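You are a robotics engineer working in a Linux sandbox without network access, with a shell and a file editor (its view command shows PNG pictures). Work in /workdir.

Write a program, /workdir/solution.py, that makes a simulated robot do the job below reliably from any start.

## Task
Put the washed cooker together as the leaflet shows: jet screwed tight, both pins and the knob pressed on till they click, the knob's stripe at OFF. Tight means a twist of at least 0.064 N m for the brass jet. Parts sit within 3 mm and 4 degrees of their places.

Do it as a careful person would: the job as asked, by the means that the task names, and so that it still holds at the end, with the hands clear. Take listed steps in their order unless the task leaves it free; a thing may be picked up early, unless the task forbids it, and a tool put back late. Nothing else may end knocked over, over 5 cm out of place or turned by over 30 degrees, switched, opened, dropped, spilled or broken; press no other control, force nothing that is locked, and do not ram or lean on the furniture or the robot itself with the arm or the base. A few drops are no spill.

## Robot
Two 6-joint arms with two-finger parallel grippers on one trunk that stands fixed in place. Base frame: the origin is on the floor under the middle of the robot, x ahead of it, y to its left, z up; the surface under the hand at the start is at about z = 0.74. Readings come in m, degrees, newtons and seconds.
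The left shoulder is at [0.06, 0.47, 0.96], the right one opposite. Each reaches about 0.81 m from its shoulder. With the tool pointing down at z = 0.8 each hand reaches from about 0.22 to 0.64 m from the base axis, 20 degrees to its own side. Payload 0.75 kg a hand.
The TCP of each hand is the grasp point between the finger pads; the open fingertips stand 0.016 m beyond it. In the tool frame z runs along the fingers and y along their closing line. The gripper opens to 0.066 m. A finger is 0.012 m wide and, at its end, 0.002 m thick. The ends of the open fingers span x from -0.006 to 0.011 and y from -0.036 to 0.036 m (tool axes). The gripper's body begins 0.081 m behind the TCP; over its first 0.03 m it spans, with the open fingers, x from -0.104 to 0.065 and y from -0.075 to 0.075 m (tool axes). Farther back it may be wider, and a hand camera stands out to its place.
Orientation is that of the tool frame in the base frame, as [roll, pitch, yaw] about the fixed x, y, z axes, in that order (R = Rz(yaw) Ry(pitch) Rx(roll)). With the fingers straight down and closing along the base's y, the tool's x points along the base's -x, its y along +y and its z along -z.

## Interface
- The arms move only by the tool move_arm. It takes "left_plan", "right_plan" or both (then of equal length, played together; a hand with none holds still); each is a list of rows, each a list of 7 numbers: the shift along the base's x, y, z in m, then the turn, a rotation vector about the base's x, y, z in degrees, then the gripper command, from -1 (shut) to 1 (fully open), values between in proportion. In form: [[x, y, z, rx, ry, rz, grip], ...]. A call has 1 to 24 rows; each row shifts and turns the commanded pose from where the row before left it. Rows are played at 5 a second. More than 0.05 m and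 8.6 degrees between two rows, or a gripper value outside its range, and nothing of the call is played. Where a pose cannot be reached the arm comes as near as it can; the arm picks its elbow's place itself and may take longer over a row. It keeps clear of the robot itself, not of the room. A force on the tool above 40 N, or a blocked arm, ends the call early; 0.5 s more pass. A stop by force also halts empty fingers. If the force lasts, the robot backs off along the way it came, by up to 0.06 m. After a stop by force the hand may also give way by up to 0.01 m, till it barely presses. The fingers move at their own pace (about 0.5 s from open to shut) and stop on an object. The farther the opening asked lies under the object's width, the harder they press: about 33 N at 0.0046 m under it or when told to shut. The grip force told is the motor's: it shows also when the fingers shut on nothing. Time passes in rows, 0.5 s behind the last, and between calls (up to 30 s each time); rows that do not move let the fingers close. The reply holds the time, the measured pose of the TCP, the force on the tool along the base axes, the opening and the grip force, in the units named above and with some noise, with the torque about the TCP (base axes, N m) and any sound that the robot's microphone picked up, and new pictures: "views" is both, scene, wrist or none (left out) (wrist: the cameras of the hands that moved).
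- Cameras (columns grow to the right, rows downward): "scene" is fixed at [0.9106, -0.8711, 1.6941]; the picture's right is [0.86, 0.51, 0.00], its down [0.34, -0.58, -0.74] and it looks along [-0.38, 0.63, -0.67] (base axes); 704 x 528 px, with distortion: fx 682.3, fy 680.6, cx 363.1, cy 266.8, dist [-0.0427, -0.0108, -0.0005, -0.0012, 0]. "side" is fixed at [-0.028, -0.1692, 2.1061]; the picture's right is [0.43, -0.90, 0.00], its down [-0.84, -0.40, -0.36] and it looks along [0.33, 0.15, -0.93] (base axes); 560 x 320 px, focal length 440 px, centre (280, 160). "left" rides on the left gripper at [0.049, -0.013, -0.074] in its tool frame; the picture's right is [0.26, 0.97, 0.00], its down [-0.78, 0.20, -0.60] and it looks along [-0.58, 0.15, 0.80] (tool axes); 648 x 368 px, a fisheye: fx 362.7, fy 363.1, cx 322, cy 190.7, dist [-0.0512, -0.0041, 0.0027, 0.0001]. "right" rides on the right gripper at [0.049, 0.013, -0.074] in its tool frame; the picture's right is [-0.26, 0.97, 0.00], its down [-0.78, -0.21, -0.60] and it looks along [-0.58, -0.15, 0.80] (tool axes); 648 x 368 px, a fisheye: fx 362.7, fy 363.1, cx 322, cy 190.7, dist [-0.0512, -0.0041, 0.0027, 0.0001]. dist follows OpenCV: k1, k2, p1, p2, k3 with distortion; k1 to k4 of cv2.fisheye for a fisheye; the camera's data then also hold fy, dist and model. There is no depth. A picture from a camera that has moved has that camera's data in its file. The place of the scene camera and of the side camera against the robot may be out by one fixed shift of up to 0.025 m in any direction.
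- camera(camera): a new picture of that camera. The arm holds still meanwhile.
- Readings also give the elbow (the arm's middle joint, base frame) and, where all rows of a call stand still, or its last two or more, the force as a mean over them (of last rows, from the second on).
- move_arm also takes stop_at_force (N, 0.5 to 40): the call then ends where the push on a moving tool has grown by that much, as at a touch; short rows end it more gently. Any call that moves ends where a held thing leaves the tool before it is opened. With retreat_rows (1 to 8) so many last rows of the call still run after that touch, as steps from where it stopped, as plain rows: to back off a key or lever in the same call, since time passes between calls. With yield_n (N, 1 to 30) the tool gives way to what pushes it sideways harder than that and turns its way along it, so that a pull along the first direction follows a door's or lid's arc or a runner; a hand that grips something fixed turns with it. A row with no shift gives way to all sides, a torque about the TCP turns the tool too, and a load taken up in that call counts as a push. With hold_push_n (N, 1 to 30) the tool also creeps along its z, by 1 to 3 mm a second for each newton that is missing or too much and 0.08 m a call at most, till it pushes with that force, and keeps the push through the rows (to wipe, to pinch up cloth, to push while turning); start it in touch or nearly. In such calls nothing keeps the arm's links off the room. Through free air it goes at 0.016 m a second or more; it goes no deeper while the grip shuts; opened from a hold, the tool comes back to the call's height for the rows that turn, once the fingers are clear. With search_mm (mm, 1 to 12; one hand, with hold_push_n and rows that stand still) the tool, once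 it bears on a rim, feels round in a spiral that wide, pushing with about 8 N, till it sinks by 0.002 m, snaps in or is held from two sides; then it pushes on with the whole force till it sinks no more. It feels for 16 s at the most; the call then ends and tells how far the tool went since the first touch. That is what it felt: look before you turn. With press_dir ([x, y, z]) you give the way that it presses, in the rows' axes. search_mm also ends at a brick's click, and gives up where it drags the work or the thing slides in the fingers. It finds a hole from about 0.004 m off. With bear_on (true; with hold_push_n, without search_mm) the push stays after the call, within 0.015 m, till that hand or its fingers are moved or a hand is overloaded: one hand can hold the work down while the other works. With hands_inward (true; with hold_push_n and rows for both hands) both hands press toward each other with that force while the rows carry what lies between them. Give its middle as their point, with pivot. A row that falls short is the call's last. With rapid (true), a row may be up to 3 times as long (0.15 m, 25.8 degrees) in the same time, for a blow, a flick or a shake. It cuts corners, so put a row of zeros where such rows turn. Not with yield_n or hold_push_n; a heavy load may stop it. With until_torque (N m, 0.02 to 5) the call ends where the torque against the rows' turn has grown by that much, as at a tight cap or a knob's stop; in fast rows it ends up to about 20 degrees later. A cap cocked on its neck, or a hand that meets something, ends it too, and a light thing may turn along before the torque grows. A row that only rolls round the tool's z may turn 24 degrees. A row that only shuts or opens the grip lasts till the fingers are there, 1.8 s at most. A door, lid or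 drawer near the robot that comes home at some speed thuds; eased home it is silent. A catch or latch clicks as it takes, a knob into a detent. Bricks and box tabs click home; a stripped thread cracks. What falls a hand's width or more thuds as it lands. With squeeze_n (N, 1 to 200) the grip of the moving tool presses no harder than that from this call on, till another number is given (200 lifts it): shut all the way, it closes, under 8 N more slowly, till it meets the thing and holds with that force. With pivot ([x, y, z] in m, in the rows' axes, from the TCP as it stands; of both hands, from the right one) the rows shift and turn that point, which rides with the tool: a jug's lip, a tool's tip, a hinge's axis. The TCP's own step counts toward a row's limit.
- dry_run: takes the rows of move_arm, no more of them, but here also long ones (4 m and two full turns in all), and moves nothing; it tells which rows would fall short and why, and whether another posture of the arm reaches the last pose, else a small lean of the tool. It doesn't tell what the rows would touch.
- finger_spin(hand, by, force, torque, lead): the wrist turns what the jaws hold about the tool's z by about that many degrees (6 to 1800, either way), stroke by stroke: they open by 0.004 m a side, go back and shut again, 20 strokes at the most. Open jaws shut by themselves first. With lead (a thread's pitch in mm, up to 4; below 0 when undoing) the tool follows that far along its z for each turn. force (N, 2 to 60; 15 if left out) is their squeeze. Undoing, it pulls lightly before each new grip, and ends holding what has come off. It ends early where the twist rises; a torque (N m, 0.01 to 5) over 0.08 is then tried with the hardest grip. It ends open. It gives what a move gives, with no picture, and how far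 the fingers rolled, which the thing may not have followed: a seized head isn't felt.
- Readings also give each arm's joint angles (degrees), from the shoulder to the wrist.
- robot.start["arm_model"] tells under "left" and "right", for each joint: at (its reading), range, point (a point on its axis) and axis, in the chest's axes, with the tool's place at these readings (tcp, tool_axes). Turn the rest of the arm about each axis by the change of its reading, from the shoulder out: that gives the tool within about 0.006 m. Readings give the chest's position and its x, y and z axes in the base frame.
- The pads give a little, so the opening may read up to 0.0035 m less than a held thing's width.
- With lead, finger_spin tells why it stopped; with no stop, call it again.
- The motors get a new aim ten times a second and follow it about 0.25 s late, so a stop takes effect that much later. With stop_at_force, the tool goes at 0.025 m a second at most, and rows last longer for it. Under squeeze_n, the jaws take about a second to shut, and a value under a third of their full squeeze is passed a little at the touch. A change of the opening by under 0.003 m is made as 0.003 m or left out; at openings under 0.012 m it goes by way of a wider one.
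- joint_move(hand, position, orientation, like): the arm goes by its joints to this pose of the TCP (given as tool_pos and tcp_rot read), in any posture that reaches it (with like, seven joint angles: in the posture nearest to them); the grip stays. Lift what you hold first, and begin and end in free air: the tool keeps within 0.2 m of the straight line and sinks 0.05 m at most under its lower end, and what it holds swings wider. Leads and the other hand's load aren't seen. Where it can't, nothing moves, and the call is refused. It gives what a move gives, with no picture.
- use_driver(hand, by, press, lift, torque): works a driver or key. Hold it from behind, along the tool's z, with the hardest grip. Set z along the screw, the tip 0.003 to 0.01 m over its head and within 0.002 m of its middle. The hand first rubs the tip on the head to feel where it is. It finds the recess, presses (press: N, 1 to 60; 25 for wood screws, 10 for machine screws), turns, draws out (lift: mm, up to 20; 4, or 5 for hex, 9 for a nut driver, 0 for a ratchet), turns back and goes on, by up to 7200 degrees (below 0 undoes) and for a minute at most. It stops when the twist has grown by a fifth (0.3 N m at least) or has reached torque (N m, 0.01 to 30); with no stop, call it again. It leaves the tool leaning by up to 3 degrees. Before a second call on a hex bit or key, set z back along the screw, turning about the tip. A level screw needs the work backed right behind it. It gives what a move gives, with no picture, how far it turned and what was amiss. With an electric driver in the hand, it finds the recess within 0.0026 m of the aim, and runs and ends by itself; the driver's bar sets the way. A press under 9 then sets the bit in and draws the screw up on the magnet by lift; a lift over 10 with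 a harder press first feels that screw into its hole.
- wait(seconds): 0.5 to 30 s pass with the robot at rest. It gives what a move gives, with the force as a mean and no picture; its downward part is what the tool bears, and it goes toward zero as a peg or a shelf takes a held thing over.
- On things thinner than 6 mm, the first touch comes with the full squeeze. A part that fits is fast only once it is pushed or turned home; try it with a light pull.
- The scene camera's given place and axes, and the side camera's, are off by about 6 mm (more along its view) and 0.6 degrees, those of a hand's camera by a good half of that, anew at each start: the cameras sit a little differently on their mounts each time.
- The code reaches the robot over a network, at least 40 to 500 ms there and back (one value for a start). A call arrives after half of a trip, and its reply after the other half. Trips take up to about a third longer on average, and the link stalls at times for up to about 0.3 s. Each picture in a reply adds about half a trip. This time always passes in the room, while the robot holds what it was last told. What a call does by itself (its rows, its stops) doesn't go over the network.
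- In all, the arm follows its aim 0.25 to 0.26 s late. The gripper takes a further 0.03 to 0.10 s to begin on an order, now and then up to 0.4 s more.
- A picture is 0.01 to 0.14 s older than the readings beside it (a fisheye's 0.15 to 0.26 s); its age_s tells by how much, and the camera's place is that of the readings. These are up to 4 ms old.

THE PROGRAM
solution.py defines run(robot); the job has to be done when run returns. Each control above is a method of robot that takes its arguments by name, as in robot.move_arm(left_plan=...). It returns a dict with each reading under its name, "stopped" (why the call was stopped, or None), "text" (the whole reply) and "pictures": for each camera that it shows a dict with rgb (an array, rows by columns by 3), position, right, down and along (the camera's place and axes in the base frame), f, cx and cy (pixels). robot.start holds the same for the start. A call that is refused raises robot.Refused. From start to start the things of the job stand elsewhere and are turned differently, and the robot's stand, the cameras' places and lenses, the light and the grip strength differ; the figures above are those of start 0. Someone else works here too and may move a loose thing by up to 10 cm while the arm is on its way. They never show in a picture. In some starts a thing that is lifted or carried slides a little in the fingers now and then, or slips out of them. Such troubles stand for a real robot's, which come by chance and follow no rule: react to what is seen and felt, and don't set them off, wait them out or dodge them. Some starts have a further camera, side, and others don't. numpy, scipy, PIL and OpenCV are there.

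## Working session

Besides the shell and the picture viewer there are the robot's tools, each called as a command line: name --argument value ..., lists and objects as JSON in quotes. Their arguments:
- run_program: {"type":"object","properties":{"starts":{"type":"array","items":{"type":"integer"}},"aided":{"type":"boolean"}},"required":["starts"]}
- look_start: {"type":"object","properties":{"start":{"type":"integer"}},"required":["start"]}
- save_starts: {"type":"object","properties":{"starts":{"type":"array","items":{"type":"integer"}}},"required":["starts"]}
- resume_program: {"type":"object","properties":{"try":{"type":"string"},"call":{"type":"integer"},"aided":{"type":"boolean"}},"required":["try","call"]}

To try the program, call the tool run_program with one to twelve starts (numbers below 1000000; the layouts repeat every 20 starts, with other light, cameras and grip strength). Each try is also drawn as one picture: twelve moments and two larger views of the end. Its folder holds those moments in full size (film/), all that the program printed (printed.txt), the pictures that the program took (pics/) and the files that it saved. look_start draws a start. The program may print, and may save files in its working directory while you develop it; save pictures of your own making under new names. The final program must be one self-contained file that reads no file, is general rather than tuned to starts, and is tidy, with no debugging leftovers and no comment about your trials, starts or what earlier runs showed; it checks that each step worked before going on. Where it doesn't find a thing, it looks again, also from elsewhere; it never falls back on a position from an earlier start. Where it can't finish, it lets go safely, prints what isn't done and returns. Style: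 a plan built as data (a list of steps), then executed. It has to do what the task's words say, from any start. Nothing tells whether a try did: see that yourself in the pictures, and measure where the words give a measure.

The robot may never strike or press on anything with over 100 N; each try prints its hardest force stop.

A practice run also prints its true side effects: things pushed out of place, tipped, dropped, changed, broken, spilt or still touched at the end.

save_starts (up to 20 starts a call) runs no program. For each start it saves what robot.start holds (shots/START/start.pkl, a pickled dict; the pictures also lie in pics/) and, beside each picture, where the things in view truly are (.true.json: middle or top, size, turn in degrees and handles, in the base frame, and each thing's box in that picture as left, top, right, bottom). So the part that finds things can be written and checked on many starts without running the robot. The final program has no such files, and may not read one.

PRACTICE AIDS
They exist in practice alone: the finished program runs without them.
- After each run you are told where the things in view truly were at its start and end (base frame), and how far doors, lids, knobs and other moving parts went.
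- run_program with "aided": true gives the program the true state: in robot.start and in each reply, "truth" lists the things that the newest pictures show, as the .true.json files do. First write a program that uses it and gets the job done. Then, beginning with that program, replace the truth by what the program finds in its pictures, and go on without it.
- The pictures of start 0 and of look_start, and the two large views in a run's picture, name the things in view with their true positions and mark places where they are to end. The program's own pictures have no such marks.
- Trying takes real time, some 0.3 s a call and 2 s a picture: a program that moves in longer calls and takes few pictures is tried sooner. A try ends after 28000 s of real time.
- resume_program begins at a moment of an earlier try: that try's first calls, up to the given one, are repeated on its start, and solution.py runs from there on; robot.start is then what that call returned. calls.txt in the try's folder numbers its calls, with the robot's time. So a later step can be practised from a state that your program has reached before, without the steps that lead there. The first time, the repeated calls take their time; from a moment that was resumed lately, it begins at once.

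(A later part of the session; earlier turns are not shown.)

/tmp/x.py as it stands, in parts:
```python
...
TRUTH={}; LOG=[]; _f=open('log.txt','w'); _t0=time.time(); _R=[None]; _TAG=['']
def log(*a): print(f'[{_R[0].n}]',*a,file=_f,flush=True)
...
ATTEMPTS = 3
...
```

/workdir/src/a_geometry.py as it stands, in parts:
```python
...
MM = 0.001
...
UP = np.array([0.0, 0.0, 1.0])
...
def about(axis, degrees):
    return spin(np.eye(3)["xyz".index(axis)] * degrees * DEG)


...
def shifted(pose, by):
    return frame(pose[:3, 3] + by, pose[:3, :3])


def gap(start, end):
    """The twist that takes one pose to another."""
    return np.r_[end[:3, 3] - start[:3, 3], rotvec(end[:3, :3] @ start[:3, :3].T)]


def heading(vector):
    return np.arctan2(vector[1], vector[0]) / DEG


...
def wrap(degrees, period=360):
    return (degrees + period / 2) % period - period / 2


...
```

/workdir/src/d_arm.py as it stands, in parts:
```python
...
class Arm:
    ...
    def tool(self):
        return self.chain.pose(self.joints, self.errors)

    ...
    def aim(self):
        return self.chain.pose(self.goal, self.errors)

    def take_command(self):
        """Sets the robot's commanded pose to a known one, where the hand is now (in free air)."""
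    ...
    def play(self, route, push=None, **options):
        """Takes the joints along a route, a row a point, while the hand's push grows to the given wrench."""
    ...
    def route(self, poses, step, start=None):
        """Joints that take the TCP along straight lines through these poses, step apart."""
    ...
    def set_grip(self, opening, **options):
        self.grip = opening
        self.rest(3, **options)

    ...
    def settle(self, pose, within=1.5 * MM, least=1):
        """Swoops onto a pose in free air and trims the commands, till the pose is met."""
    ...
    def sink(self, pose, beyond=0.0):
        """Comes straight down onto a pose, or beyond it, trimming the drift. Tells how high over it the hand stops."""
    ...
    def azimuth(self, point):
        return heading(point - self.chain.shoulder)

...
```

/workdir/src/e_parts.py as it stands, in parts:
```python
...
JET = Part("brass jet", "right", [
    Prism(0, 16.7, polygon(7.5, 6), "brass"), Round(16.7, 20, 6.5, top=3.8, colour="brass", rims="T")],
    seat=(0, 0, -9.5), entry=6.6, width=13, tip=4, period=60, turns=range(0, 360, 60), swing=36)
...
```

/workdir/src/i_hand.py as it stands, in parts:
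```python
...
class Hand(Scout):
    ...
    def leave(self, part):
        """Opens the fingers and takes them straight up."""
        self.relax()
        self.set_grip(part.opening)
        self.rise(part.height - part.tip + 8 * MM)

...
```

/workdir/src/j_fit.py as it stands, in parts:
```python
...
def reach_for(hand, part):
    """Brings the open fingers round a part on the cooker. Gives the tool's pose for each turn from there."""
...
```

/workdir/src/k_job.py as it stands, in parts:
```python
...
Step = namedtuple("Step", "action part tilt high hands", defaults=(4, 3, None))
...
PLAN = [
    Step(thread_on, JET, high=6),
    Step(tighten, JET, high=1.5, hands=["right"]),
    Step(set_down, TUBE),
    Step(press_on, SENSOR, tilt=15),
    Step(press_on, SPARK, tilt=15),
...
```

```bash
cd /workdir; cat src/k_*.py; cat dev/spy.py dev/dev.sh dev/build.sh dev/ed.py dev/lay.py
```

```text
# ---------------------------------------------------------------- the job

Step = namedtuple("Step", "action part tilt high hands", defaults=(4, 3, None))
# The leaflet's steps. tilt (degrees) and high (mm over the seat) are what a step may leave.
# hands take turns at a part that is on the cooker already.
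PLAN = [
    Step(thread_on, JET, high=6),
    Step(tighten, JET, high=1.5, hands=["right"]),
    Step(set_down, TUBE),
    Step(press_on, SENSOR, tilt=15),
    Step(press_on, SPARK, tilt=15),
    Step(straighten, SENSOR, hands=["right", "left"]),
    Step(straighten, SPARK, hands=["right", "left"]),
    Step(set_down, HEAD),
    Step(set_down, CROWN),
    Step(set_down, CAP),
    Step(set_down, RING),
    Step(set_down, COLLAR),
    Step(press_on, KNOB),
    Step(hinge_on, SUPPORT)]
# Free spots on the cooker's top, where a small part can change hands.
STOPS = np.array([(-135, 0, 0), (-135, 60, 0), (-80, 105, 0), (70, 105, 0)]) * MM
ATTEMPTS = 5


class Job:
    def __init__(self, robot):
        self.fitted, self.busy = {}, None
        self.hands = {side: Hand(robot, side, self.fitted) for side in ("right", "left")}
        self.sides = {part: part.side for part in PARTS}
        self.failed = {part: [] for part in PARTS}

    def use(self, side):
        """The hand of this side, with the other out of its way."""
        hand = self.hands[side]
        if hand is not self.busy:
            self.hands["left" if side == "right" else "right"].park()
            self.busy = hand
            if hand.cooker is None:
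                hand.calibrate()
            else:
                hand.find_cooker()
        return hand

    def prepare(self):
        for side in ("left", "right"):
            self.use(side).survey([part for part in PARTS if part.side == side])

    def relay(self, giver, part, doubt, limit):
        """The best way to the seat with a stop on the cooker's top: the plan to that stop, the stop, the next hand."""
        best = None
        for stop in (upright(at, yaw) for at in STOPS for yaw in range(0, part.period or 1, 30)):
            for taker in self.hands.values():
                onward = 15 + taker.plan(part, taker.cooker @ stop, taker.seat(part))[0]
                if onward < limit:
                    plan = giver.plan(part, giver.places[part], giver.cooker @ stop, doubt)
                    if plan[0] / 2 + onward < limit:
                        best, limit = (plan, stop, taker), plan[0] / 2 + onward
        return best

    def fetch(self, part):
        """Gets a part into a hand that can fit it."""
        hand = self.use(self.sides[part])
        while hand.part is not part:
            view = hand.find(part)
            doubt, goal = hand.doubt(view, part, self.failed[part]), hand.seat(part)
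            plan, relay = hand.plan(part, hand.places[part], goal, doubt), None
            if part in (COLLAR, KNOB) and plan[0] > 45 and hand.places[part][2, 3] < COOKER_TOP - 30 * MM:
                relay = self.relay(hand, part, doubt, plan[0])
            if relay:
                plan, stop, taker = relay
                goal = hand.cooker @ stop
            _, lean, first, last = plan
            if lean is None:
                raise Setback(f"the {part.name} is out of reach")
            hand.facing = yaw_of(goal) + last - yaw_of(hand.cooker)
            hand.pick(view, part, lean, first, self.failed[part])
            if relay:
                lower(hand, stop[:3, 3], 2 * MM)
                del hand.places[part]
                self.sides[part], hand = taker.side, self.use(taker.side)
                hand.places[part] = hand.cooker @ stop
        return hand

    def check(self, hand, part, tilt, high, strictness):
        """Takes a part as fitted if the pictures show it in its seat."""
        seat, fit = hand.seat(part), hand.inspect(part)
        off = gap(seat, fit.pose)
        turned = abs(wrap(yaw_of(fit.pose) - yaw_of(seat), part.period)) if part.period and not part.swing else 0
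        if fit.share < 0.35:
            raise Setback(f"the {part.name} is not to be seen in its seat")
        if max(flat(off) / (3 * MM), off[2] / (high * MM), tilt_of(fit.pose) / tilt, turned / 4) > strictness:
            hand.places[part] = upright(fit.pose[:3, 3], yaw_of(fit.pose))
            raise Setback(f"the {part.name} sits askew")
        self.fitted[part] = part.seat
        hand.places.pop(part, None)

    def step(self, action, part, tilt, high, hands):
        for attempt in range(ATTEMPTS):
            try:
                hand = self.use(hands[attempt % len(hands)]) if hands else self.fetch(part)
                action(hand, part)
                self.check(hand, part, tilt, high, min(0.85 + 0.05 * attempt, 1))
                return
            except Setback as setback:
                print(f"{part.name}: {setback}")
                self.busy.recover()
        raise Setback(f"the {part.name} could not be fitted")

    def finish(self):
        """Lets go of anything still held and takes the hands clear."""
        for hand in self.hands.values():
            if hand.part:
                hand.put_back()
            hand.park()


def run(robot):
    job = Job(robot)
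    try:
        job.prepare()
        for step in PLAN:
            job.step(*step)
    except Setback as setback:
        print(f"Stopped: {setback}.")
    job.finish()
    missing = [part.name for part in PARTS if part not in job.fitted]
    print("Not fitted: " + ", ".join(missing) + "." if missing else "The cooker is put together.")


# ================= development logging (never part of the final file)
import pickle, time, traceback, glob as _glob, os as _os
np.set_printoptions(suppress=True, linewidth=220, precision=1)
SHORT={'spare cooker body':'body','mixing tube':'tube','burner head':'head','brass burner crown':'crown','burner cap':'cap','drip ring':'ring','spare pan support':'supp','knob collar':'collar','brass jet':'jet','spare cooker knob':'knob','spark pin':'spark','flame sensor':'sensor','pin block':'block','pan support tray':'trayL','burner tray':'trayR','cooker leaflet':'leaf'}
NAME={'jet':JET,'tube':TUBE,'sensor':SENSOR,'spark':SPARK,'head':HEAD,'crown':CROWN,'cap':CAP,'ring':RING,'collar':COLLAR,'knob':KNOB,'supp':SUPPORT}
KEY={p:n for n,p in NAME.items()}
TRUTH={}; LOG=[]; _f=open('log.txt','w'); _t0=time.time(); _R=[None]; _TAG=['']
def log(*a): print(f'[{_R[0].n}]',*a,file=_f,flush=True)
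def note(reply):
    for t in reply.get('truth',[]) or []: TRUTH[SHORT.get(t['name'],t['name'])]=t
class Spy:
    def __init__(s,r): s.r=r; s.start=r.start; s.Refused=r.Refused; s.n=0; note(r.start); _R[0]=s
    def __getattr__(s,k):
        def f(**kw):
            out=getattr(s.r,k)(**kw); s.n+=1; note(out); s.last=out
            if out.get('stopped'): log('   STOP',out['stopped'][:80])
            if out.get('heard'): log('   HEARD',out['heard'])
            if 'out of reach' in out['text']: log('   SHORT',[l for l in out['text'].split('\n') if 'out of reach' in l])
            return out
        return f
def mm(g): return np.r_[g[:3]*1e3,g[3:]/DEG]
def tcooker():
    t=TRUTH['body']; return upright([*t['centre'][:2],COOKER_TOP],t['yaw']+90)@frame([24.7*MM,0,0])
def own(arm,part):
    t=TRUTH[KEY[part]]; return arm.cooker@inverse(tcooker())@upright([*t['centre'][:2],t['foot_top_z'][0]],t['yaw']+90)
def terr(arm,part,pose):
    if KEY[part] not in TRUTH or 'body' not in TRUTH: return ''
    o=own(arm,part); return f"T-err {(pose[:3,3]-o[:3,3])*1e3}"+(f" yaw {wrap(yaw_of(pose)-yaw_of(o),part.period):.0f}" if part.period else '')+f" Ttilt {TRUTH[KEY[part]]['tilt']}"
def rel(part):
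    if KEY[part] not in TRUTH or 'body' not in TRUTH: return ''
    t=TRUTH[KEY[part]]; p=carry(inverse(tcooker()),[*t['centre'][:2],t['foot_top_z'][0]])
    return f"T-seat {(p-part.seat)*1e3} yaw {wrap(t['yaw']-TRUTH['body']['yaw']):.0f} Ttilt {t['tilt']}"
def hook(owner,name,after=None,before=None):
    old=getattr(owner,name) if owner else globals()[name]
    def new(*a,**k):
        tag=_TAG[0]; _TAG[0]=name if name not in('look','look_at','settle','sink','dab','read','rest') else tag
        try:
            b=before(*a,**k) if before else None
            r=old(*a,**k)
        finally: _TAG[0]=tag
        if after: after(r,b,*a,**k)
        return r
    if owner: setattr(owner,name,new)
    else: globals()[name]=new
def _look(v,b,h):
    LOG.append(dict(n=_R[0].n,tag=_TAG[0],side=h.side,pic={k:x for k,x in v.picture.items() if k!='truth'},joints=v.joints,tool=v.tool,pose=v.pose,open=v.opening,truth=dict(TRUTH),cooker=h.cooker,part=KEY.get(h.part),held=h.held,step=_STEP[0],
        places={KEY[p]:x for p,x in h.places.items()},fitted=[KEY[p] for p in h.fitted]))
_STEP=['']
hook(Arm,'look',_look)
hook(Scout,'calibrate',lambda r,b,h: log(h.side,'calibrated',h.errors[:9]/DEG,h.errors[9:12]*1e3,h.errors[12:]/DEG,'cooker',h.cooker[:2,3]*1e3,round(yaw_of(h.cooker),1)))
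hook(Scout,'survey',lambda r,b,h,parts,*a: [log('  survey',KEY[p],(h.places[p][:3,3]*1e3,terr(h,p,h.places[p])) if p in h.places else 'NONE') for p in parts])
hook(Scout,'find',lambda r,b,h,p: log('  found',h.side,h.places[p][:3,3]*1e3,terr(h,p,h.places[p]),'looks',len(LOG)-b),lambda h,p:len(LOG))
hook(Scout,'find_cooker',lambda r,b,h: log('  find_cooker',h.side,mm(gap(b,h.cooker))),lambda h:h.cooker)
_FIT=[None]
def _lastfit(r,b,*a,**k): _FIT[0]=r; _FITS.append(r)
_FITS=[]
hook(None,'fit_shape',_lastfit)
def shares(b): return ' '.join(f'{f.matched:.0f}/{f.share:.2f}' for f in _FITS[b:][:3])
def nf(*a,**k): del _FITS[:]; return 0
hook(Scout,'see_cooker',lambda r,b,h,*a: log('  see_cooker',r,mm(gap(b,h.cooker)),shares(0)),lambda h,*a:(nf(),h.cooker)[1])
hook(Hand,'pick',None,lambda h,v,p,lean,turn,failed: log('  pick lean',lean,'azimuth',round(wrap(yaw_of(h.places[p])+turn)),'radial',round(h.azimuth(h.places[p][:3,3])),'facing',round(wrap(h.facing+yaw_of(h.cooker))),'radial',round(h.azimuth(h.seat(p)[:3,3]))) or nf())
def _held0(h,v):
    s=shares(0) if _TAG[0]=='x' else ''; nf(); return h.held
hook(Hand,'see_held',lambda r,b,h,v: log('  held',mm(gap(b,h.held)),shares(0),len(_FITS),'open',round(h.opening*1e3,1),terr(h,h.part,v.tool@h.held)),_held0)
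hook(Arm,'sink',lambda r,b,h,pose,*a,**k: log('  sink',mm(gap(pose,h.tool)),'F',h.reply[h.side+'_contact_force'],shares(0) if not h.part else rel(h.part)))
hook(Arm,'settle',lambda r,b,h,pose,*a,**k: log('  settle',_R[0].n-b,mm(gap(pose,h.tool))),lambda *a,**k:_R[0].n)
hook(None,'dab',lambda r,b,h,point: log('  dab at',about('z',h.azimuth(point)).T@(point-h.seat(h.part)[:3,3])*1e3,'->',r*1e3,rel(h.part)))
hook(Hand,'let_go',None,lambda h:log('  before let go',about('z',h.azimuth(h.foot)).T@(h.foot-h.seat(h.part)[:3,3])*1e3,'push',h.push[2]))
hook(Hand,'leave',lambda r,b,h,p: log('  left',b,'->',rel(p)),lambda h,p:rel(p))
def _rest(r,b,h,*a,**k):
    if k.get('push') is not None and h.part: log('    push',h.push[2],about('z',h.azimuth(h.foot)).T@(h.foot-h.seat(h.part)[:3,3])*1e3,'rot',about('z',h.azimuth(h.foot)).T@gap(h.aim,h.tool)[3:]/DEG,'F',h.reply[h.side+'_contact_force'],rel(h.part))
hook(Arm,'rest',_rest)
_OP=[]
hook(Arm,'read',lambda r,b,h,reply:_OP.append((h.opening*1e3,reply[h.side+'_torque'][2])))
def _tw0(*a): del _OP[:]; return TRUTH.get('jet',{}).get('yaw',0)
hook(None,'stroke',lambda r,b,h,grasp,first: log('  stroke',first,r,np.array(_OP)[1:,0],'T',np.round(np.array(_OP)[1:,1]*100).astype(int),'turned',wrap(TRUTH.get('jet',{}).get('yaw',0)-b),rel(JET)),_tw0)
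def _insp(r,b,h,p):
    g=gap(h.seat(p),r.pose); log('  inspect',h.cooker[:3,:3].T@g[:3]*1e3,h.cooker[:3,:3].T@g[3:]/DEG,f'{r.matched:.0f}/{r.share:.2f}','cooker',shares(0)[:15],'|',rel(p))
hook(Hand,'inspect',_insp,nf)
hook(Hand,'recover',None,lambda h: log('  RECOVER',traceback.format_exc().strip().split('\n')[-1][19:110],TRUTH.get(KEY.get(h.part)) if 'left the tool' in h.reply['text'] else ''))
hook(Job,'relay',lambda r,b,*a: log('  relay',None if r is None else (r[0],r[1][:3,3]*1e3,round(yaw_of(r[1])),r[2].side),'limit',a[-1],f'{time.time()-b:.0f}s'),lambda *a:time.time())
def _pack(job):
    def k(d): return {KEY[p]:x for p,x in d.items()}
    hands={s:{**{a:b for a,b in h.__dict__.items() if a not in('robot','fitted','places','part','chain')},'chain':h.chain.__dict__,'places':k(h.places),'part':KEY.get(h.part)} for s,h in job.hands.items()}
    return _R[0].n,hands,k(job.fitted),job.busy.side,k(job.sides),dict(TRUTH)
def key(step): return KEY[step[1]]+({'tighten':'T','straighten':'S','review':'R'}.get(step[0].__name__,''))
def _step0(job,*step):
    _STEP[0]=key(step); log('STEP',_STEP[0],f'{time.time()-_t0:.0f}s'); pickle.dump(_pack(job),open(f'cp_{_STEP[0]}.pkl','wb')); pickle.dump(LOG,open('log.pkl','wb'))
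hook(Job,'step',None,_step0)
_run=run
def run(robot):
    robot=Spy(robot)
    try:
        if RESUME:
            n,hands,fitted,busy,sides,T=pickle.load(open(f'/workdir/runs/{RESUME[0]}/cp_{RESUME[1]}.pkl','rb')); robot.n=n; TRUTH.update(T)
            def k(d): return {NAME[p]:x for p,x in d.items()}
            job=Job.__new__(Job); job.fitted=k(fitted); job.sides=k(sides); job.failed={p:[] for p in PARTS}; job.hands={}
            for s,d in hands.items():
                h=job.hands[s]=Hand.__new__(Hand); h.__dict__.update(d); h.robot=robot; h.fitted=job.fitted; h.places=k(d['places']); h.part=NAME.get(d['part']); h.chain=Chain.__new__(Chain); h.chain.__dict__.update(d['chain'])
            job.busy=job.hands[busy]
            for step in PLAN[[key(s) for s in PLAN].index(RESUME[1]):]:
                job.step(*step)
                if key(step)==UNTIL: break
            else: job.finish()
        elif UNTIL:
            job=Job(robot); job.prepare()
            for step in PLAN:
                try: job.step(*step)
                except Setback as e:
                    log('FAILED',key(step),e)
                    if job.busy.part: job.busy.put_back()
                if key(step)==UNTIL: break
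            job.finish()
        else: _run(robot)
    except Exception:
        log('CRASH',traceback.format_exc()); print(traceback.format_exc()[-120:])
    finally:
        log('END',f'{time.time()-_t0:.0f}s'); pickle.dump(LOG,open('log.pkl','wb'))
#!/bin/bash
# dev.sh [until] [run step]: builds solution.py with logging
cd /workdir; cp dev/spy.py /tmp/x.py; [ -n "$EXTRA" ] && cat $EXTRA >> /tmp/x.py
echo "UNTIL='$1'" >> /tmp/x.py
if [ -n "$2" ]; then echo "RESUME=('$2','$3')" >> /tmp/x.py; grep "STEP $3" runs/$2/log.txt; else echo "RESUME=None" >> /tmp/x.py; fi
dev/build.sh /tmp/x.py
#!/bin/bash
# build.sh [experiment file]: concatenates src/*.py (and the experiment, whose run() wins) into solution.py
cd /workdir; cat src/*.py $1 > solution.py; python3 -m py_compile solution.py && wc -l solution.py
def sub(fn,a,b,cnt=1):
    fn=fn if fn.startswith('/') else __import__('glob').glob('/workdir/src/'+fn+'*')[0]
    s=open(fn).read(); assert a in s,(fn,a); open(fn,'w').write(s.replace(a,b,cnt))
import pickle,cv2,numpy as np,json
short={'spare cooker body':'body','mixing tube':'tube','burner head':'head','brass burner crown':'crown','burner cap':'cap','drip ring':'ring','spare pan support':'supp','knob collar':'collar','brass jet':'jet','spare cooker knob':'knob','spark pin':'spark','flame sensor':'sensor','pin block':'block','pan support tray':'trayL','burner tray':'trayR','cooker leaflet':'leaf'}
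def truth(s):
    T={}
    for c in ['scene','left','right','side']:
        try:
            for t in json.load(open(f'/workdir/shots/{s}/pics/000_{c}.true.json'))['things']: T[short.get(t['name'],t['name'])]=t
        except FileNotFoundError: pass
    return T
if __name__=='__main__':
  for grp,ref in ((['body','trayR','trayL','leaf'],None),(['head','crown','cap','jet','tube','ring'],'trayR'),(['block','spark','sensor','knob','collar','supp'],'trayL')):
    print(grp)
    for s in range(20):
        T=truth(s); o=f'{s:2d} '
        for n in grp:
            if n not in T: o+=' '*20; continue
            c=np.array(T[n]['centre']); y=T[n]['yaw']
            if ref:
                a=np.radians(T[ref]['yaw']+90); d=c-T[ref]['centre']
                c=np.array([d[0]*np.cos(a)+d[1]*np.sin(a),-d[0]*np.sin(a)+d[1]*np.cos(a),c[2]])
            o+=f'|{c[0]*1000:4.0f} {c[1]*1000:4.0f} {c[2]*1000:3.0f} {y:4.0f} '
        print(o)
  print(set(n for s in range(20) for n in truth(s)))
  for n in short.values(): print(n,set(tuple(truth(s)[n]['size']) for s in range(20) if n in truth(s)))
```

```bash
cd /workdir/runs; for s in 20 21 24 25 26 27 28 29 30 31 32 38; do echo "== $s: $(tail -1 037_start$s/log.txt)"; grep -E "RECOVER|FAILED|CRASH|HEARD (pop|thud|crack)|SHORT" 037_start$s/log.txt | cut -c1-150 | head -12; done
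```

```text
== 20: [958] END 2869s
[253]   RECOVER  the brass jet does not get tight 
[280]   RECOVER  the fingers missed the brass jet 
== 21: [777] END 1986s
[195]   RECOVER  the fingers missed the brass jet 
== 24: [918] END 2583s
[190]   RECOVER  the fingers missed the brass jet 
[475]   RECOVER  stopped in row 1 (right hand): the held thing left the tool; the commanded pose is now the {'name': 'burner head', 'centre': [0.505, 
[581]   RECOVER  the burner cap has been moved 
[774]   RECOVER  the knob collar does not go down 
== 25: [935] END 2404s
[211]   RECOVER  the fingers missed the brass jet 
[666]   RECOVER  stopped in row 5 (right hand): the held thing left the tool; the commanded pose is now the {'name': 'drip ring', 'centre': [0.514, -0
[717]   RECOVER  the drip ring is not to be seen 
[756]   RECOVER  the drip ring is not to be seen 
[759] FAILED ring the drip ring could not be fitted
[849]   RECOVER  the fingers met something beside the knob 
[865]   RECOVER  the fingers met something beside the knob 
[881]   RECOVER  the fingers met something beside the knob 
[884] FAILED knob the knob could not be fitted
[911]   RECOVER  the pan support is not to be seen in the hand 
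[916]   RECOVER  the pan support is not to be seen in the hand 
[921]   RECOVER  the pan support is not to be seen in the hand 
== 26: [789] END 2144s
[195]   RECOVER  the fingers missed the brass jet 
== 27: [889] END 2490s
[209]   RECOVER  the fingers missed the brass jet 
== 28: [773] END 1918s
[189]   RECOVER  stopped in row 3 (right hand): the held thing left the tool; the commanded pose is now the None
== 29: [920] END 2325s
[127]   RECOVER  the brass jet sits askew 
[154]   RECOVER  stopped in row 3 (right hand): the held thing left the tool; the commanded pose is now the {'name': 'brass jet', 'centre': [0.457, -0
[194]   RECOVER  stopped in row 5 (right hand): the held thing left the tool; the commanded pose is now the {'name': 'brass jet', 'centre': [0.457, -0
[197] FAILED jet the brass jet could not be fitted
[209]   RECOVER  the fingers met something beside the brass jet 
[281]   RECOVER  stopped in row 5 (right hand): the held thing left the tool; the commanded pose is now the None
[298]   RECOVER  stopped in row 5 (right hand): the held thing left the tool; the commanded pose is now the None
[301] FAILED jetT the brass jet could not be fitted
[554]   RECOVER  the burner head has been moved 
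== 30: [830] END 2031s
[194]   RECOVER  the fingers missed the brass jet 
[708]   RECOVER  the knob is not to be seen 
[747]   RECOVER  the knob is not to be seen 
[786]   RECOVER  the knob is not to be seen 
[789] FAILED knob the knob could not be fitted
== 31: [1034] END 2922s
[242]   RECOVER  the brass jet does not get tight 
[363]   RECOVER  the brass jet does not get tight 
[484]   RECOVER  the brass jet does not get tight 
[487] FAILED jetT the brass jet could not be fitted
[685]   RECOVER  the spark pin sits askew 
== 32: [923] END 2441s
[244]   RECOVER  the fingers missed the brass jet 
[260]   RECOVER  the fingers met something beside the brass jet 
[381]   RECOVER  the brass jet does not get tight 
[384] FAILED jetT the brass jet could not be fitted
[562]   RECOVER  the flame sensor sits askew 
== 38: [1020] END 3222s
[230]   RECOVER  the fingers missed the brass jet 
[256]   RECOVER  the fingers missed the brass jet 
[569]    HEARD pop
[674]   RECOVER  the drip ring sits askew 
[684]   RECOVER  the drip ring has been moved 
[735]   RECOVER  the drip ring is not to be seen 
[738] FAILED ring the drip ring could not be fitted
[872]   RECOVER  stopped in row 16 (left hand): the held thing left the tool; the commanded pose is now the {'name': 'spare cooker knob', 'centre': [0
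[887]   RECOVER  the knob is out of reach 
[893]   RECOVER  the knob is out of reach 
[896] FAILED knob the knob could not be fitted
[992]   RECOVER  the pan support does not go down 
```

```bash
cd /workdir/runs; awk '/STEP jetT/,/STEP tube/' 037_start21/log.txt | cut -c1-170 | tail -32; ls 037_start21 | head -30; tail -5 037_start21/calls.txt
```

```text
[145]   stroke 20 False [13.8 13.8] T [ 4 12] turned -58.0 T-seat [0.3 0.  2. ] yaw 59 Ttilt 0
[148]   stroke 36 False [14.1 13.8] T [1 8] turned -67.0 T-seat [0.3 0.  2. ] yaw -8 Ttilt 0
[151]   stroke 28 False [14.1 13.8] T [ 4 11] turned -61.0 T-seat [0.3 0.  2. ] yaw -69 Ttilt 0
[154]   stroke 20 False [13.8 13.8] T [-2  7] turned -55.0 T-seat [0.3 0.  2. ] yaw -124 Ttilt 0
[157]   stroke 36 False [14.1 13.8] T [0 6] turned -65.0 T-seat [0.3 0.  2. ] yaw 171 Ttilt 0
[160]   stroke 28 False [14.1 13.8] T [16  8] turned -59.0 T-seat [0.3 0.  2. ] yaw 112 Ttilt 0
[163]   stroke 20 False [13.8 13.8] T [-6  8] turned -55.0 T-seat [0.3 0.  1. ] yaw 57 Ttilt 0
[166]   stroke 36 False [14.1 13.8] T [-3  7] turned -65.0 T-seat [0.3 0.  1. ] yaw -8 Ttilt 0
[169]   stroke 28 False [14.1 13.8] T [0 8] turned -62.0 T-seat [0.3 0.  1. ] yaw -70 Ttilt 0
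[172]   stroke 20 False [13.5 13.5] T [1 7] turned -55.0 T-seat [0.3 0.  1. ] yaw -125 Ttilt 0
[175]   stroke 36 False [14.1 13.8] T [-9  4] turned -65.0 T-seat [0.3 0.  1. ] yaw 170 Ttilt 0
[178]   stroke 28 False [14.1 13.8] T [ 1 12] turned -59.0 T-seat [0.3 0.  1. ] yaw 111 Ttilt 0
[181]   stroke 20 False [13.5 13.5] T [-3  8] turned -55.0 T-seat [0.3 0.  0. ] yaw 56 Ttilt 0
[184]   stroke 36 False [14.1 13.8] T [6 8] turned -65.0 T-seat [0.3 0.  0. ] yaw -9 Ttilt 0
[187]   stroke 28 False [13.8 13.8] T [-3 14] turned -51.0 T-seat [0.3 0.  0. ] yaw -60 Ttilt 0
[190]   stroke 20 False [13.8 13.8] T [ 0 13] turned -11.0 T-seat [0.3 0.  0. ] yaw -71 Ttilt 0
[193]    STOP stopped in row 15 (right hand): the torque grew by the amount asked; the command
[193]   stroke 36 True [13.8 13.8] T [ -4 -11] turned 0.0 T-seat [0.3 0.  0. ] yaw -71 Ttilt 0
[195]   RECOVER  the fingers missed the brass jet 
[201]   see_cooker True [0.9 0.2 0.  0.  0.  0.3] 133/0.69
[206]   settle 5 [ 0.3 -0.5  0.2 -0.3 -0.  -0.1]
[212]   sink [-0.6 -0.3  0.2  0.2 -0.3  0.1] F [0.3, 0.4, 3.4] 133/0.69
[215]   stroke 36 False [14.1 14.1] T [ 7 12] turned 0.0 T-seat [ 0.3 -1.   0. ] yaw -71 Ttilt 0
[218]    STOP stopped in row 6 (right hand): the torque grew by the amount asked; the commande
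[218]   stroke 28 True [13.8 13.8] T [-8 -9] turned 0.0 T-seat [ 0.3 -1.   0. ] yaw -71 Ttilt 0
[221]    STOP stopped in row 3 (right hand): the torque grew by the amount asked; the commande
[221]   stroke 20 True [13.8 13.8] T [ -9 -14] turned 0.0 T-seat [ 0.3 -1.   0. ] yaw -71 Ttilt 0
[224]    STOP stopped in row 6 (right hand): the torque grew by the amount asked; the commande
[224]   stroke 36 True [14.1 13.8] T [-13 -11] turned 0.0 T-seat [ 0.3 -1.   0. ] yaw -71 Ttilt 0
[227]   left T-seat [ 0.3 -1.   0. ] yaw -71 Ttilt 0 -> T-seat [0.3 0.  0. ] yaw -71 Ttilt 0
[233]   inspect [0.  0.1 0.4] [ 0.7 -0.3  2.9] 170/0.83 cooker 293/0.72 321/0. | T-seat [0.3 0.  0. ] yaw -71 Ttilt 0
[233] STEP tube 666s
calls.txt
cp_cap.pkl
cp_collar.pkl
cp_crown.pkl
cp_head.pkl
cp_jet.pkl
cp_jetT.pkl
cp_knob.pkl
cp_ring.pkl
cp_sensor.pkl
cp_sensorS.pkl
cp_spark.pkl
cp_sparkS.pkl
cp_supp.pkl
cp_tube.pkl
film
film.png
log.pkl
log.txt
pics
printed.txt
solution.py
773 1478.7 s move_arm
774 1479.5 s move_arm
775 1479.6 s camera
776 1482.4 s move_arm
777 1486.9 s move_arm
```

```bash
cd /workdir; cat > /tmp/e1.py <<'EOF'

def tighten(hand, part):
    grasp = reach_for(hand, part)
    log('truth', TRUTH['jet'])
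    def off(g, turn): return about('z', hand.azimuth(hand.tool[:3,3])).T @ gap(g(turn), hand.tool)[:3]*1e3
    def turn_now(g): return wrap(heading(hand.tool[:3, 1]) - heading(g(0)[:3, 1]))
    def stroke2(g, first, sq, thr, show=False):
        def arc(start, end):
            return hand.route([g(turn) for turn in np.linspace(start, end, 2 + int(abs(end - start) / 7))[1:]], 25 * MM)
        y0=TRUTH['jet']['yaw']
        hand.grip = 24 * MM
        hand.play([hand.goal] * 2 + arc(wrap(heading(hand.aim[:3, 1]) - heading(g(0)[:3, 1])), first))
        o1=off(g,first)
        hand.set_grip(0, squeeze_n=sq)
        op=hand.opening*1e3; ff=hand.reply['right_finger_force']; o2=off(g,first); stop=''
        try: hand.play(arc(first, -JET.swing), until_torque=thr)
        except Setback as s:
            stop=str(s)[8:45]
            if show: log(hand.reply['text'][:700])
        t=turn_now(g)
        log(f'S first {first} sq {sq} thr {thr} open {op:.1f}->{hand.opening*1e3:.1f} ff {ff} before',o1,'shut',o2,'after',off(g,t),f'at {t:.0f}','T',hand.reply['right_torque'][2],'turned',wrap(TRUTH['jet']['yaw']-y0),TRUTH['jet']['foot_top_z'][0],stop)
        return stop
    hi=lambda h:(lambda turn: shifted(grasp(turn), h*MM*UP))
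    for k in range(19):
        if stroke2(hi(0), 36, 200, 0.08, True): break
    for k in range(3): stroke2(hi(0), 36, 200, 0.08)
    for h,sq,thr in [(0,200,.08),(0,200,.1),(3,200,.1),(5.5,200,.1),(5.5,24,.08),(5.5,200,.15),(5.5,200,.25)]:
        log('---',h,sq,thr)
        for k in range(3):
            hand.leave(part); hand.take_command()
            hand.settle(shifted(grasp(0),22*MM*UP),0.8*MM); hand.sink(hi(h)(0))
            stroke2(hi(h), 36-20*k, sq, thr)
    log('truth', TRUTH['jet'])
    hand.leave(part)
PLAN[1]=Step(tighten, JET, high=1.5, hands=["right"]); ATTEMPTS=1
EOF
EXTRA=/tmp/e1.py dev/dev.sh jetT 037_start31 jetT
```

```text
[124] STEP jetT 395s
1759 solution.py
```

resume_program --try "037_start31" --call 124 --aided true

```text
start 31: the program ran to its end; ended at 969 s after 372 calls; force stops 0; side effects: none; picture: runs/038_start31/film.png
truly, at the start (base frame, m): spare cooker body middle [0.436, 0.029, 0.785], turned -94.0 degrees; mixing tube middle [0.574, -0.389, 0.761], turned -88.0 degrees; burner head middle [0.35, -0.207, 0.755], turned -88.0 degrees; brass burner crown middle [0.353, -0.309, 0.754], turned -88.0 degrees; burner cap middle [0.409, -0.392, 0.751], turned -88.0 degrees; drip ring middle [0.522, -0.252, 0.753], turned -88.0 degrees; spare pan support middle [0.504, 0.342, 0.774], turned -90.0 degrees; knob collar middle [0.332, 0.429, 0.748], turned -90.0 degrees; brass jet middle [0.494, -0.392, 0.754], turned 92.0 degrees; spare cooker knob middle [0.32, 0.347, 0.756], turned 163.0 degrees; spark pin middle [0.333, 0.246, 0.765], turned 90.0 degrees; flame sensor middle [0.332, 0.286, 0.765], turned 90.0 degrees; pan support tray middle [0.45, 0.342, 0.747], turned -90.0 degrees;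 pin block middle [0.332, 0.266, 0.75], turned -90.0 degrees; burner tray middle [0.461, -0.29, 0.747], turned -88.0 degrees; cooker leaflet middle [0.745, 0.091, 0.873], turned -89.0 degrees
truly, at the end (base frame, m): spare cooker body middle [0.432, 0.021, 0.785], turned -96.0 degrees; mixing tube middle [0.574, -0.389, 0.761], turned -88.0 degrees; burner head middle [0.35, -0.207, 0.755], turned -88.0 degrees; brass burner crown middle [0.353, -0.309, 0.754], turned -88.0 degrees; burner cap middle [0.409, -0.392, 0.751], turned -88.0 degrees; drip ring middle [0.522, -0.252, 0.753], turned -88.0 degrees; spare pan support middle [0.504, 0.342, 0.774], turned -90.0 degrees; knob collar middle [0.332, 0.429, 0.748], turned -90.0 degrees; brass jet middle [0.457, 0.018, 0.81], turned 78.0 degrees; spare cooker knob middle [0.32, 0.347, 0.756], turned 163.0 degrees; spark pin middle [0.333, 0.246, 0.765], turned 90.0 degrees; flame sensor middle [0.332, 0.286, 0.765], turned 90.0 degrees; pin block middle [0.332, 0.266, 0.75], turned -90.0 degrees; pan support tray middle [0.45, 0.342, 0.747], turned -90.0 degrees; cooker leaflet middle [0.745, 0.091, 0.873], turned -89.0 degrees; burner tray middle [0.461, -0.29, 0.747], turned -88.0 degrees
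```

```bash
cd /workdir/runs; cut -c1-260 038_start31/log.txt | grep -v -E "settle|sink|left T|STOP"
```

```text
[124] STEP jetT 221s
[127]   see_cooker True [0.  0.3 0.  0.  0.  0. ] 266/0.60
[134] truth {'name': 'brass jet', 'centre': [0.461, 0.027, 0.813], 'size': [0.015, 0.015, 0.02], 'yaw': 44.0, 'tilt': 0, 'foot_top_z': [0.803, 0.823]}
[137] S first 36 sq 200 thr 0.08 open 13.5->13.5 ff 33.1 before [-1.5 -2.2 -0.9] shut [-0.1 -0.2 -0.1] after [-0.   0.5 -0.6] at -36 T 0.14 turned -73.0 0.803 
[140] S first 36 sq 200 thr 0.08 open 13.9->13.7 ff 33.3 before [-0.8 -2.1 -0.3] shut [-1.1 -1.  -0.6] after [-0.9  1.1 -0.8] at -36 T 0.08 turned -70.0 0.803 
[143] S first 36 sq 200 thr 0.08 open 13.7->13.7 ff 33.7 before [-1.5 -0.9 -0.5] shut [-1.3 -1.1 -0.3] after [-1.3  1.4 -0.3] at -36 T 0.06 turned -75.0 0.802 
[146] S first 36 sq 200 thr 0.08 open 13.5->13.5 ff 32.9 before [-1.1 -1.5 -0.6] shut [-1.1 -1.  -0.5] after [-0.8  1.2 -0.8] at -36 T 0.07 turned -72.0 0.802 
[149] S first 36 sq 200 thr 0.08 open 13.5->13.5 ff 33.3 before [-0.3 -1.5 -1.2] shut [-0.4 -0.7 -1.1] after [-0.5  0.8 -1.2] at -36 T 0.12 turned -74.0 0.802 
[152] S first 36 sq 200 thr 0.08 open 13.7->13.5 ff 32.9 before [-1.3 -2.1  0. ] shut [-0.7 -0.9 -0.2] after [-1.   1.  -0.4] at -36 T 0.08 turned -72.0 0.802 
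[155] S first 36 sq 200 thr 0.08 open 13.9->13.9 ff 32.6 before [-0.8 -1.8 -0.9] shut [-0.6 -0.8 -0.5] after [-0.8  1.  -0.7] at -36 T 0.09 turned -72.0 0.802 
[158] S first 36 sq 200 thr 0.08 open 13.7->13.7 ff 33.3 before [-0.6 -1.8 -0.4] shut [-0.6 -1.2 -0.6] after [-0.8  1.  -0.8] at -36 T 0.09 turned -74.0 0.801 
[161] S first 36 sq 200 thr 0.08 open 13.5->13.5 ff 32.6 before [-0.9 -2.9 -0.7] shut [ 0.3 -0.8 -0.8] after [ 0.2  0.3 -0.8] at -36 T 0.11 turned -75.0 0.801 
[164] S first 36 sq 200 thr 0.08 open 13.5->13.5 ff 33.0 before [-1.2 -2.2 -0.6] shut [-1.3 -2.  -0.5] after [-1.3  1.5 -0.7] at -36 T 0.06 turned -73.0 0.801 
[167] S first 36 sq 200 thr 0.08 open 13.7->13.7 ff 32.6 before [-0.7 -0.3 -1. ] shut [-0.2 -0.9 -1.3] after [-0.3  0.7 -1.5] at -36 T 0.08 turned -71.0 0.801 
[170] S first 36 sq 200 thr 0.08 open 13.9->13.9 ff 33.1 before [-1.2 -1.5 -0.9] shut [-1.1 -1.3 -0.9] after [-1.   1.1 -1.1] at -36 T 0.12 turned -74.0 0.801 
[173] S first 36 sq 200 thr 0.08 open 13.5->13.5 ff 33.0 before [-1.1 -2.1 -0.6] shut [-0.9 -1.6 -0.7] after [-1.2  1.3 -0.9] at -36 T 0.09 turned -73.0 0.8 
[176] S first 36 sq 200 thr 0.08 open 13.5->13.5 ff 32.9 before [-1.1 -0.8 -0.3] shut [-0.7 -0.9 -0.5] after [-0.5  0.8 -0.6] at -36 T 0.08 turned -72.0 0.8 
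[179] t: 387.2
left_tool_pos: [0.339, 0.4082, 0.9695]
left_tcp_rot: [176.9, 2.2, 163.4]
left_contact_force: [0.2, 0.4, 0.0]
left_torque: [0.0, -0.01, -0.02]
left_opening: 0.0659
left_finger_force: 0.1
left_joint angles: [14.6, -12.4, 0.0, 121.3, -3.3, 68.9, -0.9]
left_elbow: [0.0539, 0.472, 1.2661]
right_tool_pos: [0.4627, 0.0244, 0.8203]
right_tcp_rot: [-178.9, 20.1, -108.5]
right_contact_force: [-5.8, -6.3, -2.2]
right_torque: [0.07, -0.03, -0.19]
right_opening: 0.0135
right_finger_force: 32.8
right_joint angles: [48.8, 55.7, 0.0, 48.2, 7.8, 57.4, -25.7]
right_elbow: [0.245, -0.258, 1.0802]
right joints allow a turn about the tool's z of: [200.0, -140.0]
chest position: [-0.0002, 0.0002, 0.9599]
[179] S first 36 sq 200 thr 0.08 open 13.5->13.5 ff 32.6 before [-1.2 -1.9 -0.1] shut [-0.  -0.7  0.2] after [-0.2 -0.2  0.3] at 17 T -0.19 turned -18.0 0.8 in row 4 (right hand): the torque gre
[182] S first 36 sq 200 thr 0.08 open 0.0->0.0 ff 23.2 before [ 4.  -2.  15.4] shut [ 5.6 -1.  17.6] after [ 5.3 -0.9 17.9] at -36 T 0.1 turned 0.0 0.8 
[185] S first 36 sq 200 thr 0.08 open 0.0->0.0 ff 26.0 before [ 5.  -0.3 16.2] shut [ 6.6  0.1 17.7] after [ 5.6 -1.1 17.6] at -36 T 0.1 turned 0.0 0.8 
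[188] S first 36 sq 200 thr 0.08 open 0.0->0.0 ff 26.0 before [ 4.7 -2.2 15.8] shut [ 5.5  2.4 17.7] after [ 6.6 -1.8 17.8] at -36 T 0.08 turned 0.0 0.8 
[188] --- 0 200 0.08
[202] S first 36 sq 200 thr 0.08 open 13.9->13.5 ff 33.2 before [-1.2 -0.8 -0.6] shut [-0.8 -1.  -1. ] after [ 0.8  0.1 -1.1] at 9 T -0.13 turned -6.0 0.8 in row 5 (right hand): the torque gre
[216] S first 16 sq 200 thr 0.08 open 13.5->13.5 ff 33.2 before [-1.3 -0.8 -1. ] shut [-1.2 -0.5 -0.4] after [-0.7 -0.2 -0.4] at 9 T -0.14 turned 1.0 0.8 in row 3 (right hand): the torque gre
[230] S first -4 sq 200 thr 0.08 open 13.5->13.5 ff 32.8 before [-0.5 -0.1 -1.1] shut [-0.4 -0.1 -0.9] after [-0.3 -0.1 -1. ] at -15 T -0.12 turned 0.0 0.8 in row 3 (right hand): the torque gre
[230] --- 0 200 0.1
[246] S first 36 sq 200 thr 0.1 open 13.7->13.9 ff 33.7 before [-1.7 -0.8 -0.5] shut [-1.4 -0.9 -0.6] after [-0.7 -0.2 -0.7] at -36 T 0.17 turned 0.0 0.8 
[260] S first 16 sq 200 thr 0.1 open 13.5->13.7 ff 33.4 before [-0.9 -1.1  0.1] shut [-1.2 -0.3 -0.7] after [ 0.1 -0.4 -0.8] at -22 T -0.11 turned 0.0 0.8 in row 7 (right hand): the torque gre
[276] S first -4 sq 200 thr 0.1 open 13.5->13.7 ff 33.1 before [-1.5 -1.3 -1.8] shut [-1.3 -0.1 -2. ] after [-1.2  0.  -2. ] at -17 T -0.15 turned 0.0 0.8 in row 3 (right hand): the torque gre
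[276] --- 3 200 0.1
[291] S first 36 sq 200 thr 0.1 open 13.7->12.2 ff 33.0 before [-1.2 -0.8 -0.5] shut [-1.2 -0.7 -0.6] after [ 2.5 -2.7  0.5] at -36 T 0.34 turned 0.0 0.8 
[306] S first 16 sq 200 thr 0.1 open 13.1->12.2 ff 32.6 before [-1.3 -0.2 -0.4] shut [-1.2 -0.1 -0.4] after [ 2.6 -2.3  0.6] at -35 T 0.01 turned 0.0 0.8 in row 8 (right hand): the torque gre
[323] S first -4 sq 200 thr 0.1 open 13.5->13.5 ff 33.0 before [-1.2  0.9 -2.4] shut [-1.5 -0.4 -2.7] after [-2.2 -0.1 -2.6] at -19 T -0.14 turned 0.0 0.8 in row 3 (right hand): the torque gre
[323] --- 5.5 200 0.1
[336] S first 36 sq 200 thr 0.1 open 12.2->12.0 ff 32.6 before [-1.7 -0.5 -0.5] shut [-1.7 -0.5 -0.7] after [-1.   0.  -0.8] at 27 T -0.03 turned 0.0 0.8 in row 4 (right hand): the torque gre
[350] S first 16 sq 200 thr 0.1 open 12.7->12.2 ff 33.2 before [-1.6 -2.9 -0.7] shut [-1.9 -0.2 -0.5] after [-1.3 -2.3 -0.6] at -36 T 0.36 turned 0.0 0.8 
[366] S first -4 sq 200 thr 0.1 open 13.5->12.0 ff 33.2 before [-1.6 -0.2 -3.4] shut [-1.8 -0.6 -3.4] after [ 0.4 -3.3 -2.7] at -35 T -0.02 turned 0.0 0.8 in row 5 (right hand): the torque gre
[366] --- 5.5 24 0.08
[379] S first 36 sq 24 thr 0.08 open 12.3->12.2 ff 22.2 before [-1.4 -0.5 -0.9] shut [-1.4  0.6 -0.7] after [-0.3  1.2 -0.7] at 23 T 0.02 turned 0.0 0.8 in row 4 (right hand): the torque gre
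[392] S first 16 sq 24 thr 0.08 open 12.9->12.3 ff 19.6 before [-1.5 -1.5 -0.4] shut [-1.4  0.1  0. ] after [-1.3 -2.7 -0.2] at -36 T 0.28 turned 0.0 0.8 
[405] S first -4 sq 24 thr 0.08 open 13.7->12.3 ff 20.3 before [-0.3  0.1 -0.9] shut [-0.4 -1.  -1.1] after [-1.3 -2.4 -0.8] at -35 T -0.05 turned 0.0 0.8 in row 5 (right hand): the torque gre
[405] --- 5.5 200 0.15
[421] S first 36 sq 200 thr 0.15 open 12.3->12.2 ff 32.9 before [-1.4 -1.4 -0.6] shut [-1.8  0.3 -0.4] after [-0.4  0.7 -0.3] at 24 T 0.02 turned 0.0 0.8 in row 4 (right hand): the torque gre
[434] S first 16 sq 200 thr 0.15 open 12.2->0.0 ff 32.8 before [-0.6 -1.1 -0.4] shut [-0.9  0.6 -0.6] after [4.  1.6 4. ] at -3 T -0.05 turned 0.0 0.8 in row 4 (right hand): the held thing
[447] S first -4 sq 200 thr 0.15 open 13.1->11.8 ff 33.4 before [-2.  -1.4 -1.1] shut [-1.9 -2.  -1. ] after [-1.6 -5.7 -1. ] at -37 T 0.27 turned 0.0 0.8 
[447] --- 5.5 200 0.25
[460] S first 36 sq 200 thr 0.25 open 12.0->0.0 ff 32.6 before [-1.3 -1.4 -0.7] shut [-2.7  1.4 -0.5] after [3.6 3.2 3.4] at 4 T 0.0 turned 0.0 0.8 in row 5 (right hand): the held thing
[474] S first 16 sq 200 thr 0.25 open 11.8->0.0 ff 32.9 before [-1.9 -0.  -0.9] shut [-0.9  0.4 -0.4] after [3.5 2.4 3.5] at 1 T 0.01 turned 0.0 0.8 in row 3 (right hand): the held thing
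[487] S first -4 sq 200 thr 0.25 open 0.0->0.0 ff 25.2 before [-1.5  0.9 -1.6] shut [ 2.8 -2.6  1.9] after [ 2.  -5.7  4.2] at -37 T 0.07 turned 0.0 0.8 
[487] truth {'name': 'brass jet', 'centre': [0.457, 0.018, 0.81], 'size': [0.015, 0.015, 0.02], 'yaw': 78.0, 'tilt': 0, 'foot_top_z': [0.8, 0.82]}
[496]   inspect [-1.1 -1.4 -1.6] [-0.1  0.8 -0.4] 98/0.49 cooker 62/0.15 149/0.3 | T-seat [ 0.5 -0.4  0. ] yaw 174 Ttilt 0
[496] END 1042s
```

```bash
cd /workdir/runs; grep -h "commanded pose" */printed.txt | cut -c1-260 | sed 's/row [0-9]*/row N/' | sort | uniq -c | sort -rn | head; grep -E "STOP" 038_start31/log.txt | head -3
```

```text
      6 brass jet: stopped in row N (right hand): the held thing left the tool; the commanded pose is now the measured one
      2 drip ring: stopped in row N (right hand): the held thing left the tool; the commanded pose is now the measured one
      1 knob: stopped in row N (left hand): the held thing left the tool; the commanded pose is now the measured one
      1 burner head: stopped in row N (right hand): the held thing left the tool; the commanded pose is now the measured one
      1 burner cap: stopped in row N (right hand): the held thing left the tool; the commanded pose is now the measured one
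      1 Stopped: stopped in row N (right hand): the held thing left the tool; the commanded pose is now the measured one.
[179]    STOP stopped in row 4 (right hand): the torque grew by the amount asked; the commande
[202]    STOP stopped in row 5 (right hand): the torque grew by the amount asked; the commande
[216]    STOP stopped in row 3 (right hand): the torque grew by the amount asked; the commande
```

```bash
cd /workdir/runs; p() { echo "== $1"; awk -v a=$2 -v b=$3 '{n=substr($1,2)+0; if(n>=a&&n<=b) print}' $1/log.txt | cut -c1-330; }; p 037_start24 455 500; p 037_start25 650 670; p 037_start38 855 893; grep -B8 -A2 "RECOVER.*left the tool" 036_start18/log.txt | cut -c1-330
```

```text
== 037_start24
[456]   held [ 2.1 -0.1  1.7  0.1  1.1 -0. ] 194/0.75 1 open 46.4 T-err [ 0.6 -0.7  2.2] Ttilt 1
[459]   held [ 1.3 -0.   3.5 -0.1 -1.   0.2] 58/0.23 69/0.23 61/0.22 21 open 46.1 T-err [-1.3  0.6  2.5] Ttilt 2
[459]   see_cooker True [-0.4  0.3  0.   0.   0.  -0.1] 157/0.71
[462]   settle 3 [0.  0.2 0.3 0.  0.2 0.3]
[469]   sink [ 0.8  0.4  3.4  0.4 -0.2  0.2] F [-3.4, -4.0, 8.7] T-seat [1.3 0.1 0.1] yaw -31 Ttilt 3
[474]   held [ 1.2  0.   1.9 -0.   0.2  0. ] 185/0.69 1 open 46.1 T-err [-1.2 -0.  25. ] Ttilt 0
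[474]   see_cooker True [0.1 0.  0.  0.  0.  0.1] 151/0.74
[475]    STOP stopped in row 1 (right hand): the held thing left the tool; the commanded pose 
[475]   RECOVER  stopped in row 1 (right hand): the held thing left the tool; the commanded pose is now the {'name': 'burner head', 'centre': [0.505, 0.024, 0.818], 'size': [0.084, 0.084, 0.023], 'yaw': -119.0, 'tilt': 0, 'foot_top_z': [0.807, 0.83]}
[490]   found right [492.9  33.  807.2] T-err [-0.7  0.3  0.2] Ttilt 0 looks 4
[490]   pick lean 27 azimuth 48 radial 49 facing 50 radial 49
[496]   settle 5 [ 0.4  0.7 -0.6  0.3 -0.1 -0.1]
== 037_start25
[652]   held [ 0.  -0.2  0.1 -0.  -0.1  0. ] 59/0.76 1 open 1.2 T-err [0.3 1.  2.8] Ttilt 1
[652]   see_cooker True [ 0.2 -0.   0.   0.   0.  -0.1] 285/0.68
[659]   settle 7 [ 0.9  2.4 10.5  0.1 -0.   0. ]
[660]   sink [ 0.3  2.  51.3 -0.2  0.3  0.4] F [-1.7, -1.3, -3.9] T-seat [-1.7  1.  35.5] yaw 63 Ttilt 4
[665]   held [ 1.4 -0.4  9.1 -1.   3.8 -0.3] 18/0.23 28/0.27 26/0.29 21 open 1.2 T-err [1.6 1.4 5.4] Ttilt 4
[665]   see_cooker True [0.2 0.  0.  0.  0.  0.2] 282/0.67
[666]    STOP stopped in row 5 (right hand): the held thing left the tool; the commanded pose 
[666]   RECOVER  stopped in row 5 (right hand): the held thing left the tool; the commanded pose is now the {'name': 'drip ring', 'centre': [0.514, -0.021, 0.822], 'size': [0.174, 0.174, 0.018], 'yaw': -25.0, 'tilt': 2, 'foot_top_z': [0.809, 0.836]}
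== 037_start38
[861]   settle 8 [-0.4  0.3  1.4  0.  -0.1  0.1]
[863]   sink [ 0.  -1.1  6.3 -0.4 -0.1  0.1] F [0.5, -0.2, 17.8] T-seat [ 49.7 193.5  -8.7] yaw -30 Ttilt 0
[868]   held [ 0.9 -0.8  0.5 -0.1  2.  -0.3] 114/0.57 92/0.52 140/0.69 21 open 10.9 T-err [-0.5  0.6  5.2] yaw 0 Ttilt 1
[868]   see_cooker False [0. 0. 0. 0. 0. 0.] 25/0.77
[871]   find_cooker left [-0.  -0.1  0.   0.   0.  -0.1]
[872]    STOP stopped in row 16 (left hand): the held thing left the tool; the commanded pose 
[872]   RECOVER  stopped in row 16 (left hand): the held thing left the tool; the commanded pose is now the {'name': 'spare cooker knob', 'centre': [0.367, -0.025, 0.823], 'size': [0.038, 0.038, 0.025], 'yaw': -34.0, 'tilt': 0, 'foot_top_z': [0.81, 0.835]}
[887]   found left [368.3 -26.5 809.3] T-err [ 1.2 -1.  -0.7] yaw -0 Ttilt 0 looks 4
[887]   RECOVER  the knob is out of reach 
[893]   found left [368.2 -26.4 809.5] T-err [ 1.1 -0.9 -0.5] yaw -0 Ttilt 0 looks 1
[893]   RECOVER  the knob is out of reach 
[86]   survey jet (array([ 487.2, -386.3,  743.8]), 'T-err [-0.4  1.6 -0.2] yaw -0 Ttilt 0')
[86] STEP ring 214s
[89]   found right [ 521.5 -248.7  743. ] T-err [ 0.6  0.5 -1. ] Ttilt 0 looks 1
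[89]   pick lean 12 azimuth 36 radial 26 facing 98 radial 51
[93]   settle 3 [ 0.2  0.2 -1.   0.2 -0.  -0.1]
[99]   sink [ 0.9 -0.2  1.1 -0.1 -0.1 -0.9] F [-4.1, -3.5, 4.1] 72/0.62 242/0.69
[106]   held [-6.5 -0.3  0.7 -0.5  0.1 -3.5] 30/0.40 15/0.16 19/0.20 21 open 1.8 T-err [-1.2 -1.7  0.5] Ttilt 0
[107]    STOP stopped in row 8 (right hand): the held thing left the tool; the commanded pose 
[107]   RECOVER <run_path>.Setback: stopped in row 8 (right hand): the held thing left the tool; the commanded pose is now the measured one
[149]   RECOVER <run_path>.Setback: the drip ring is not to be seen
[182]   RECOVER <run_path>.Setback: the drip ring is not to be seen
```

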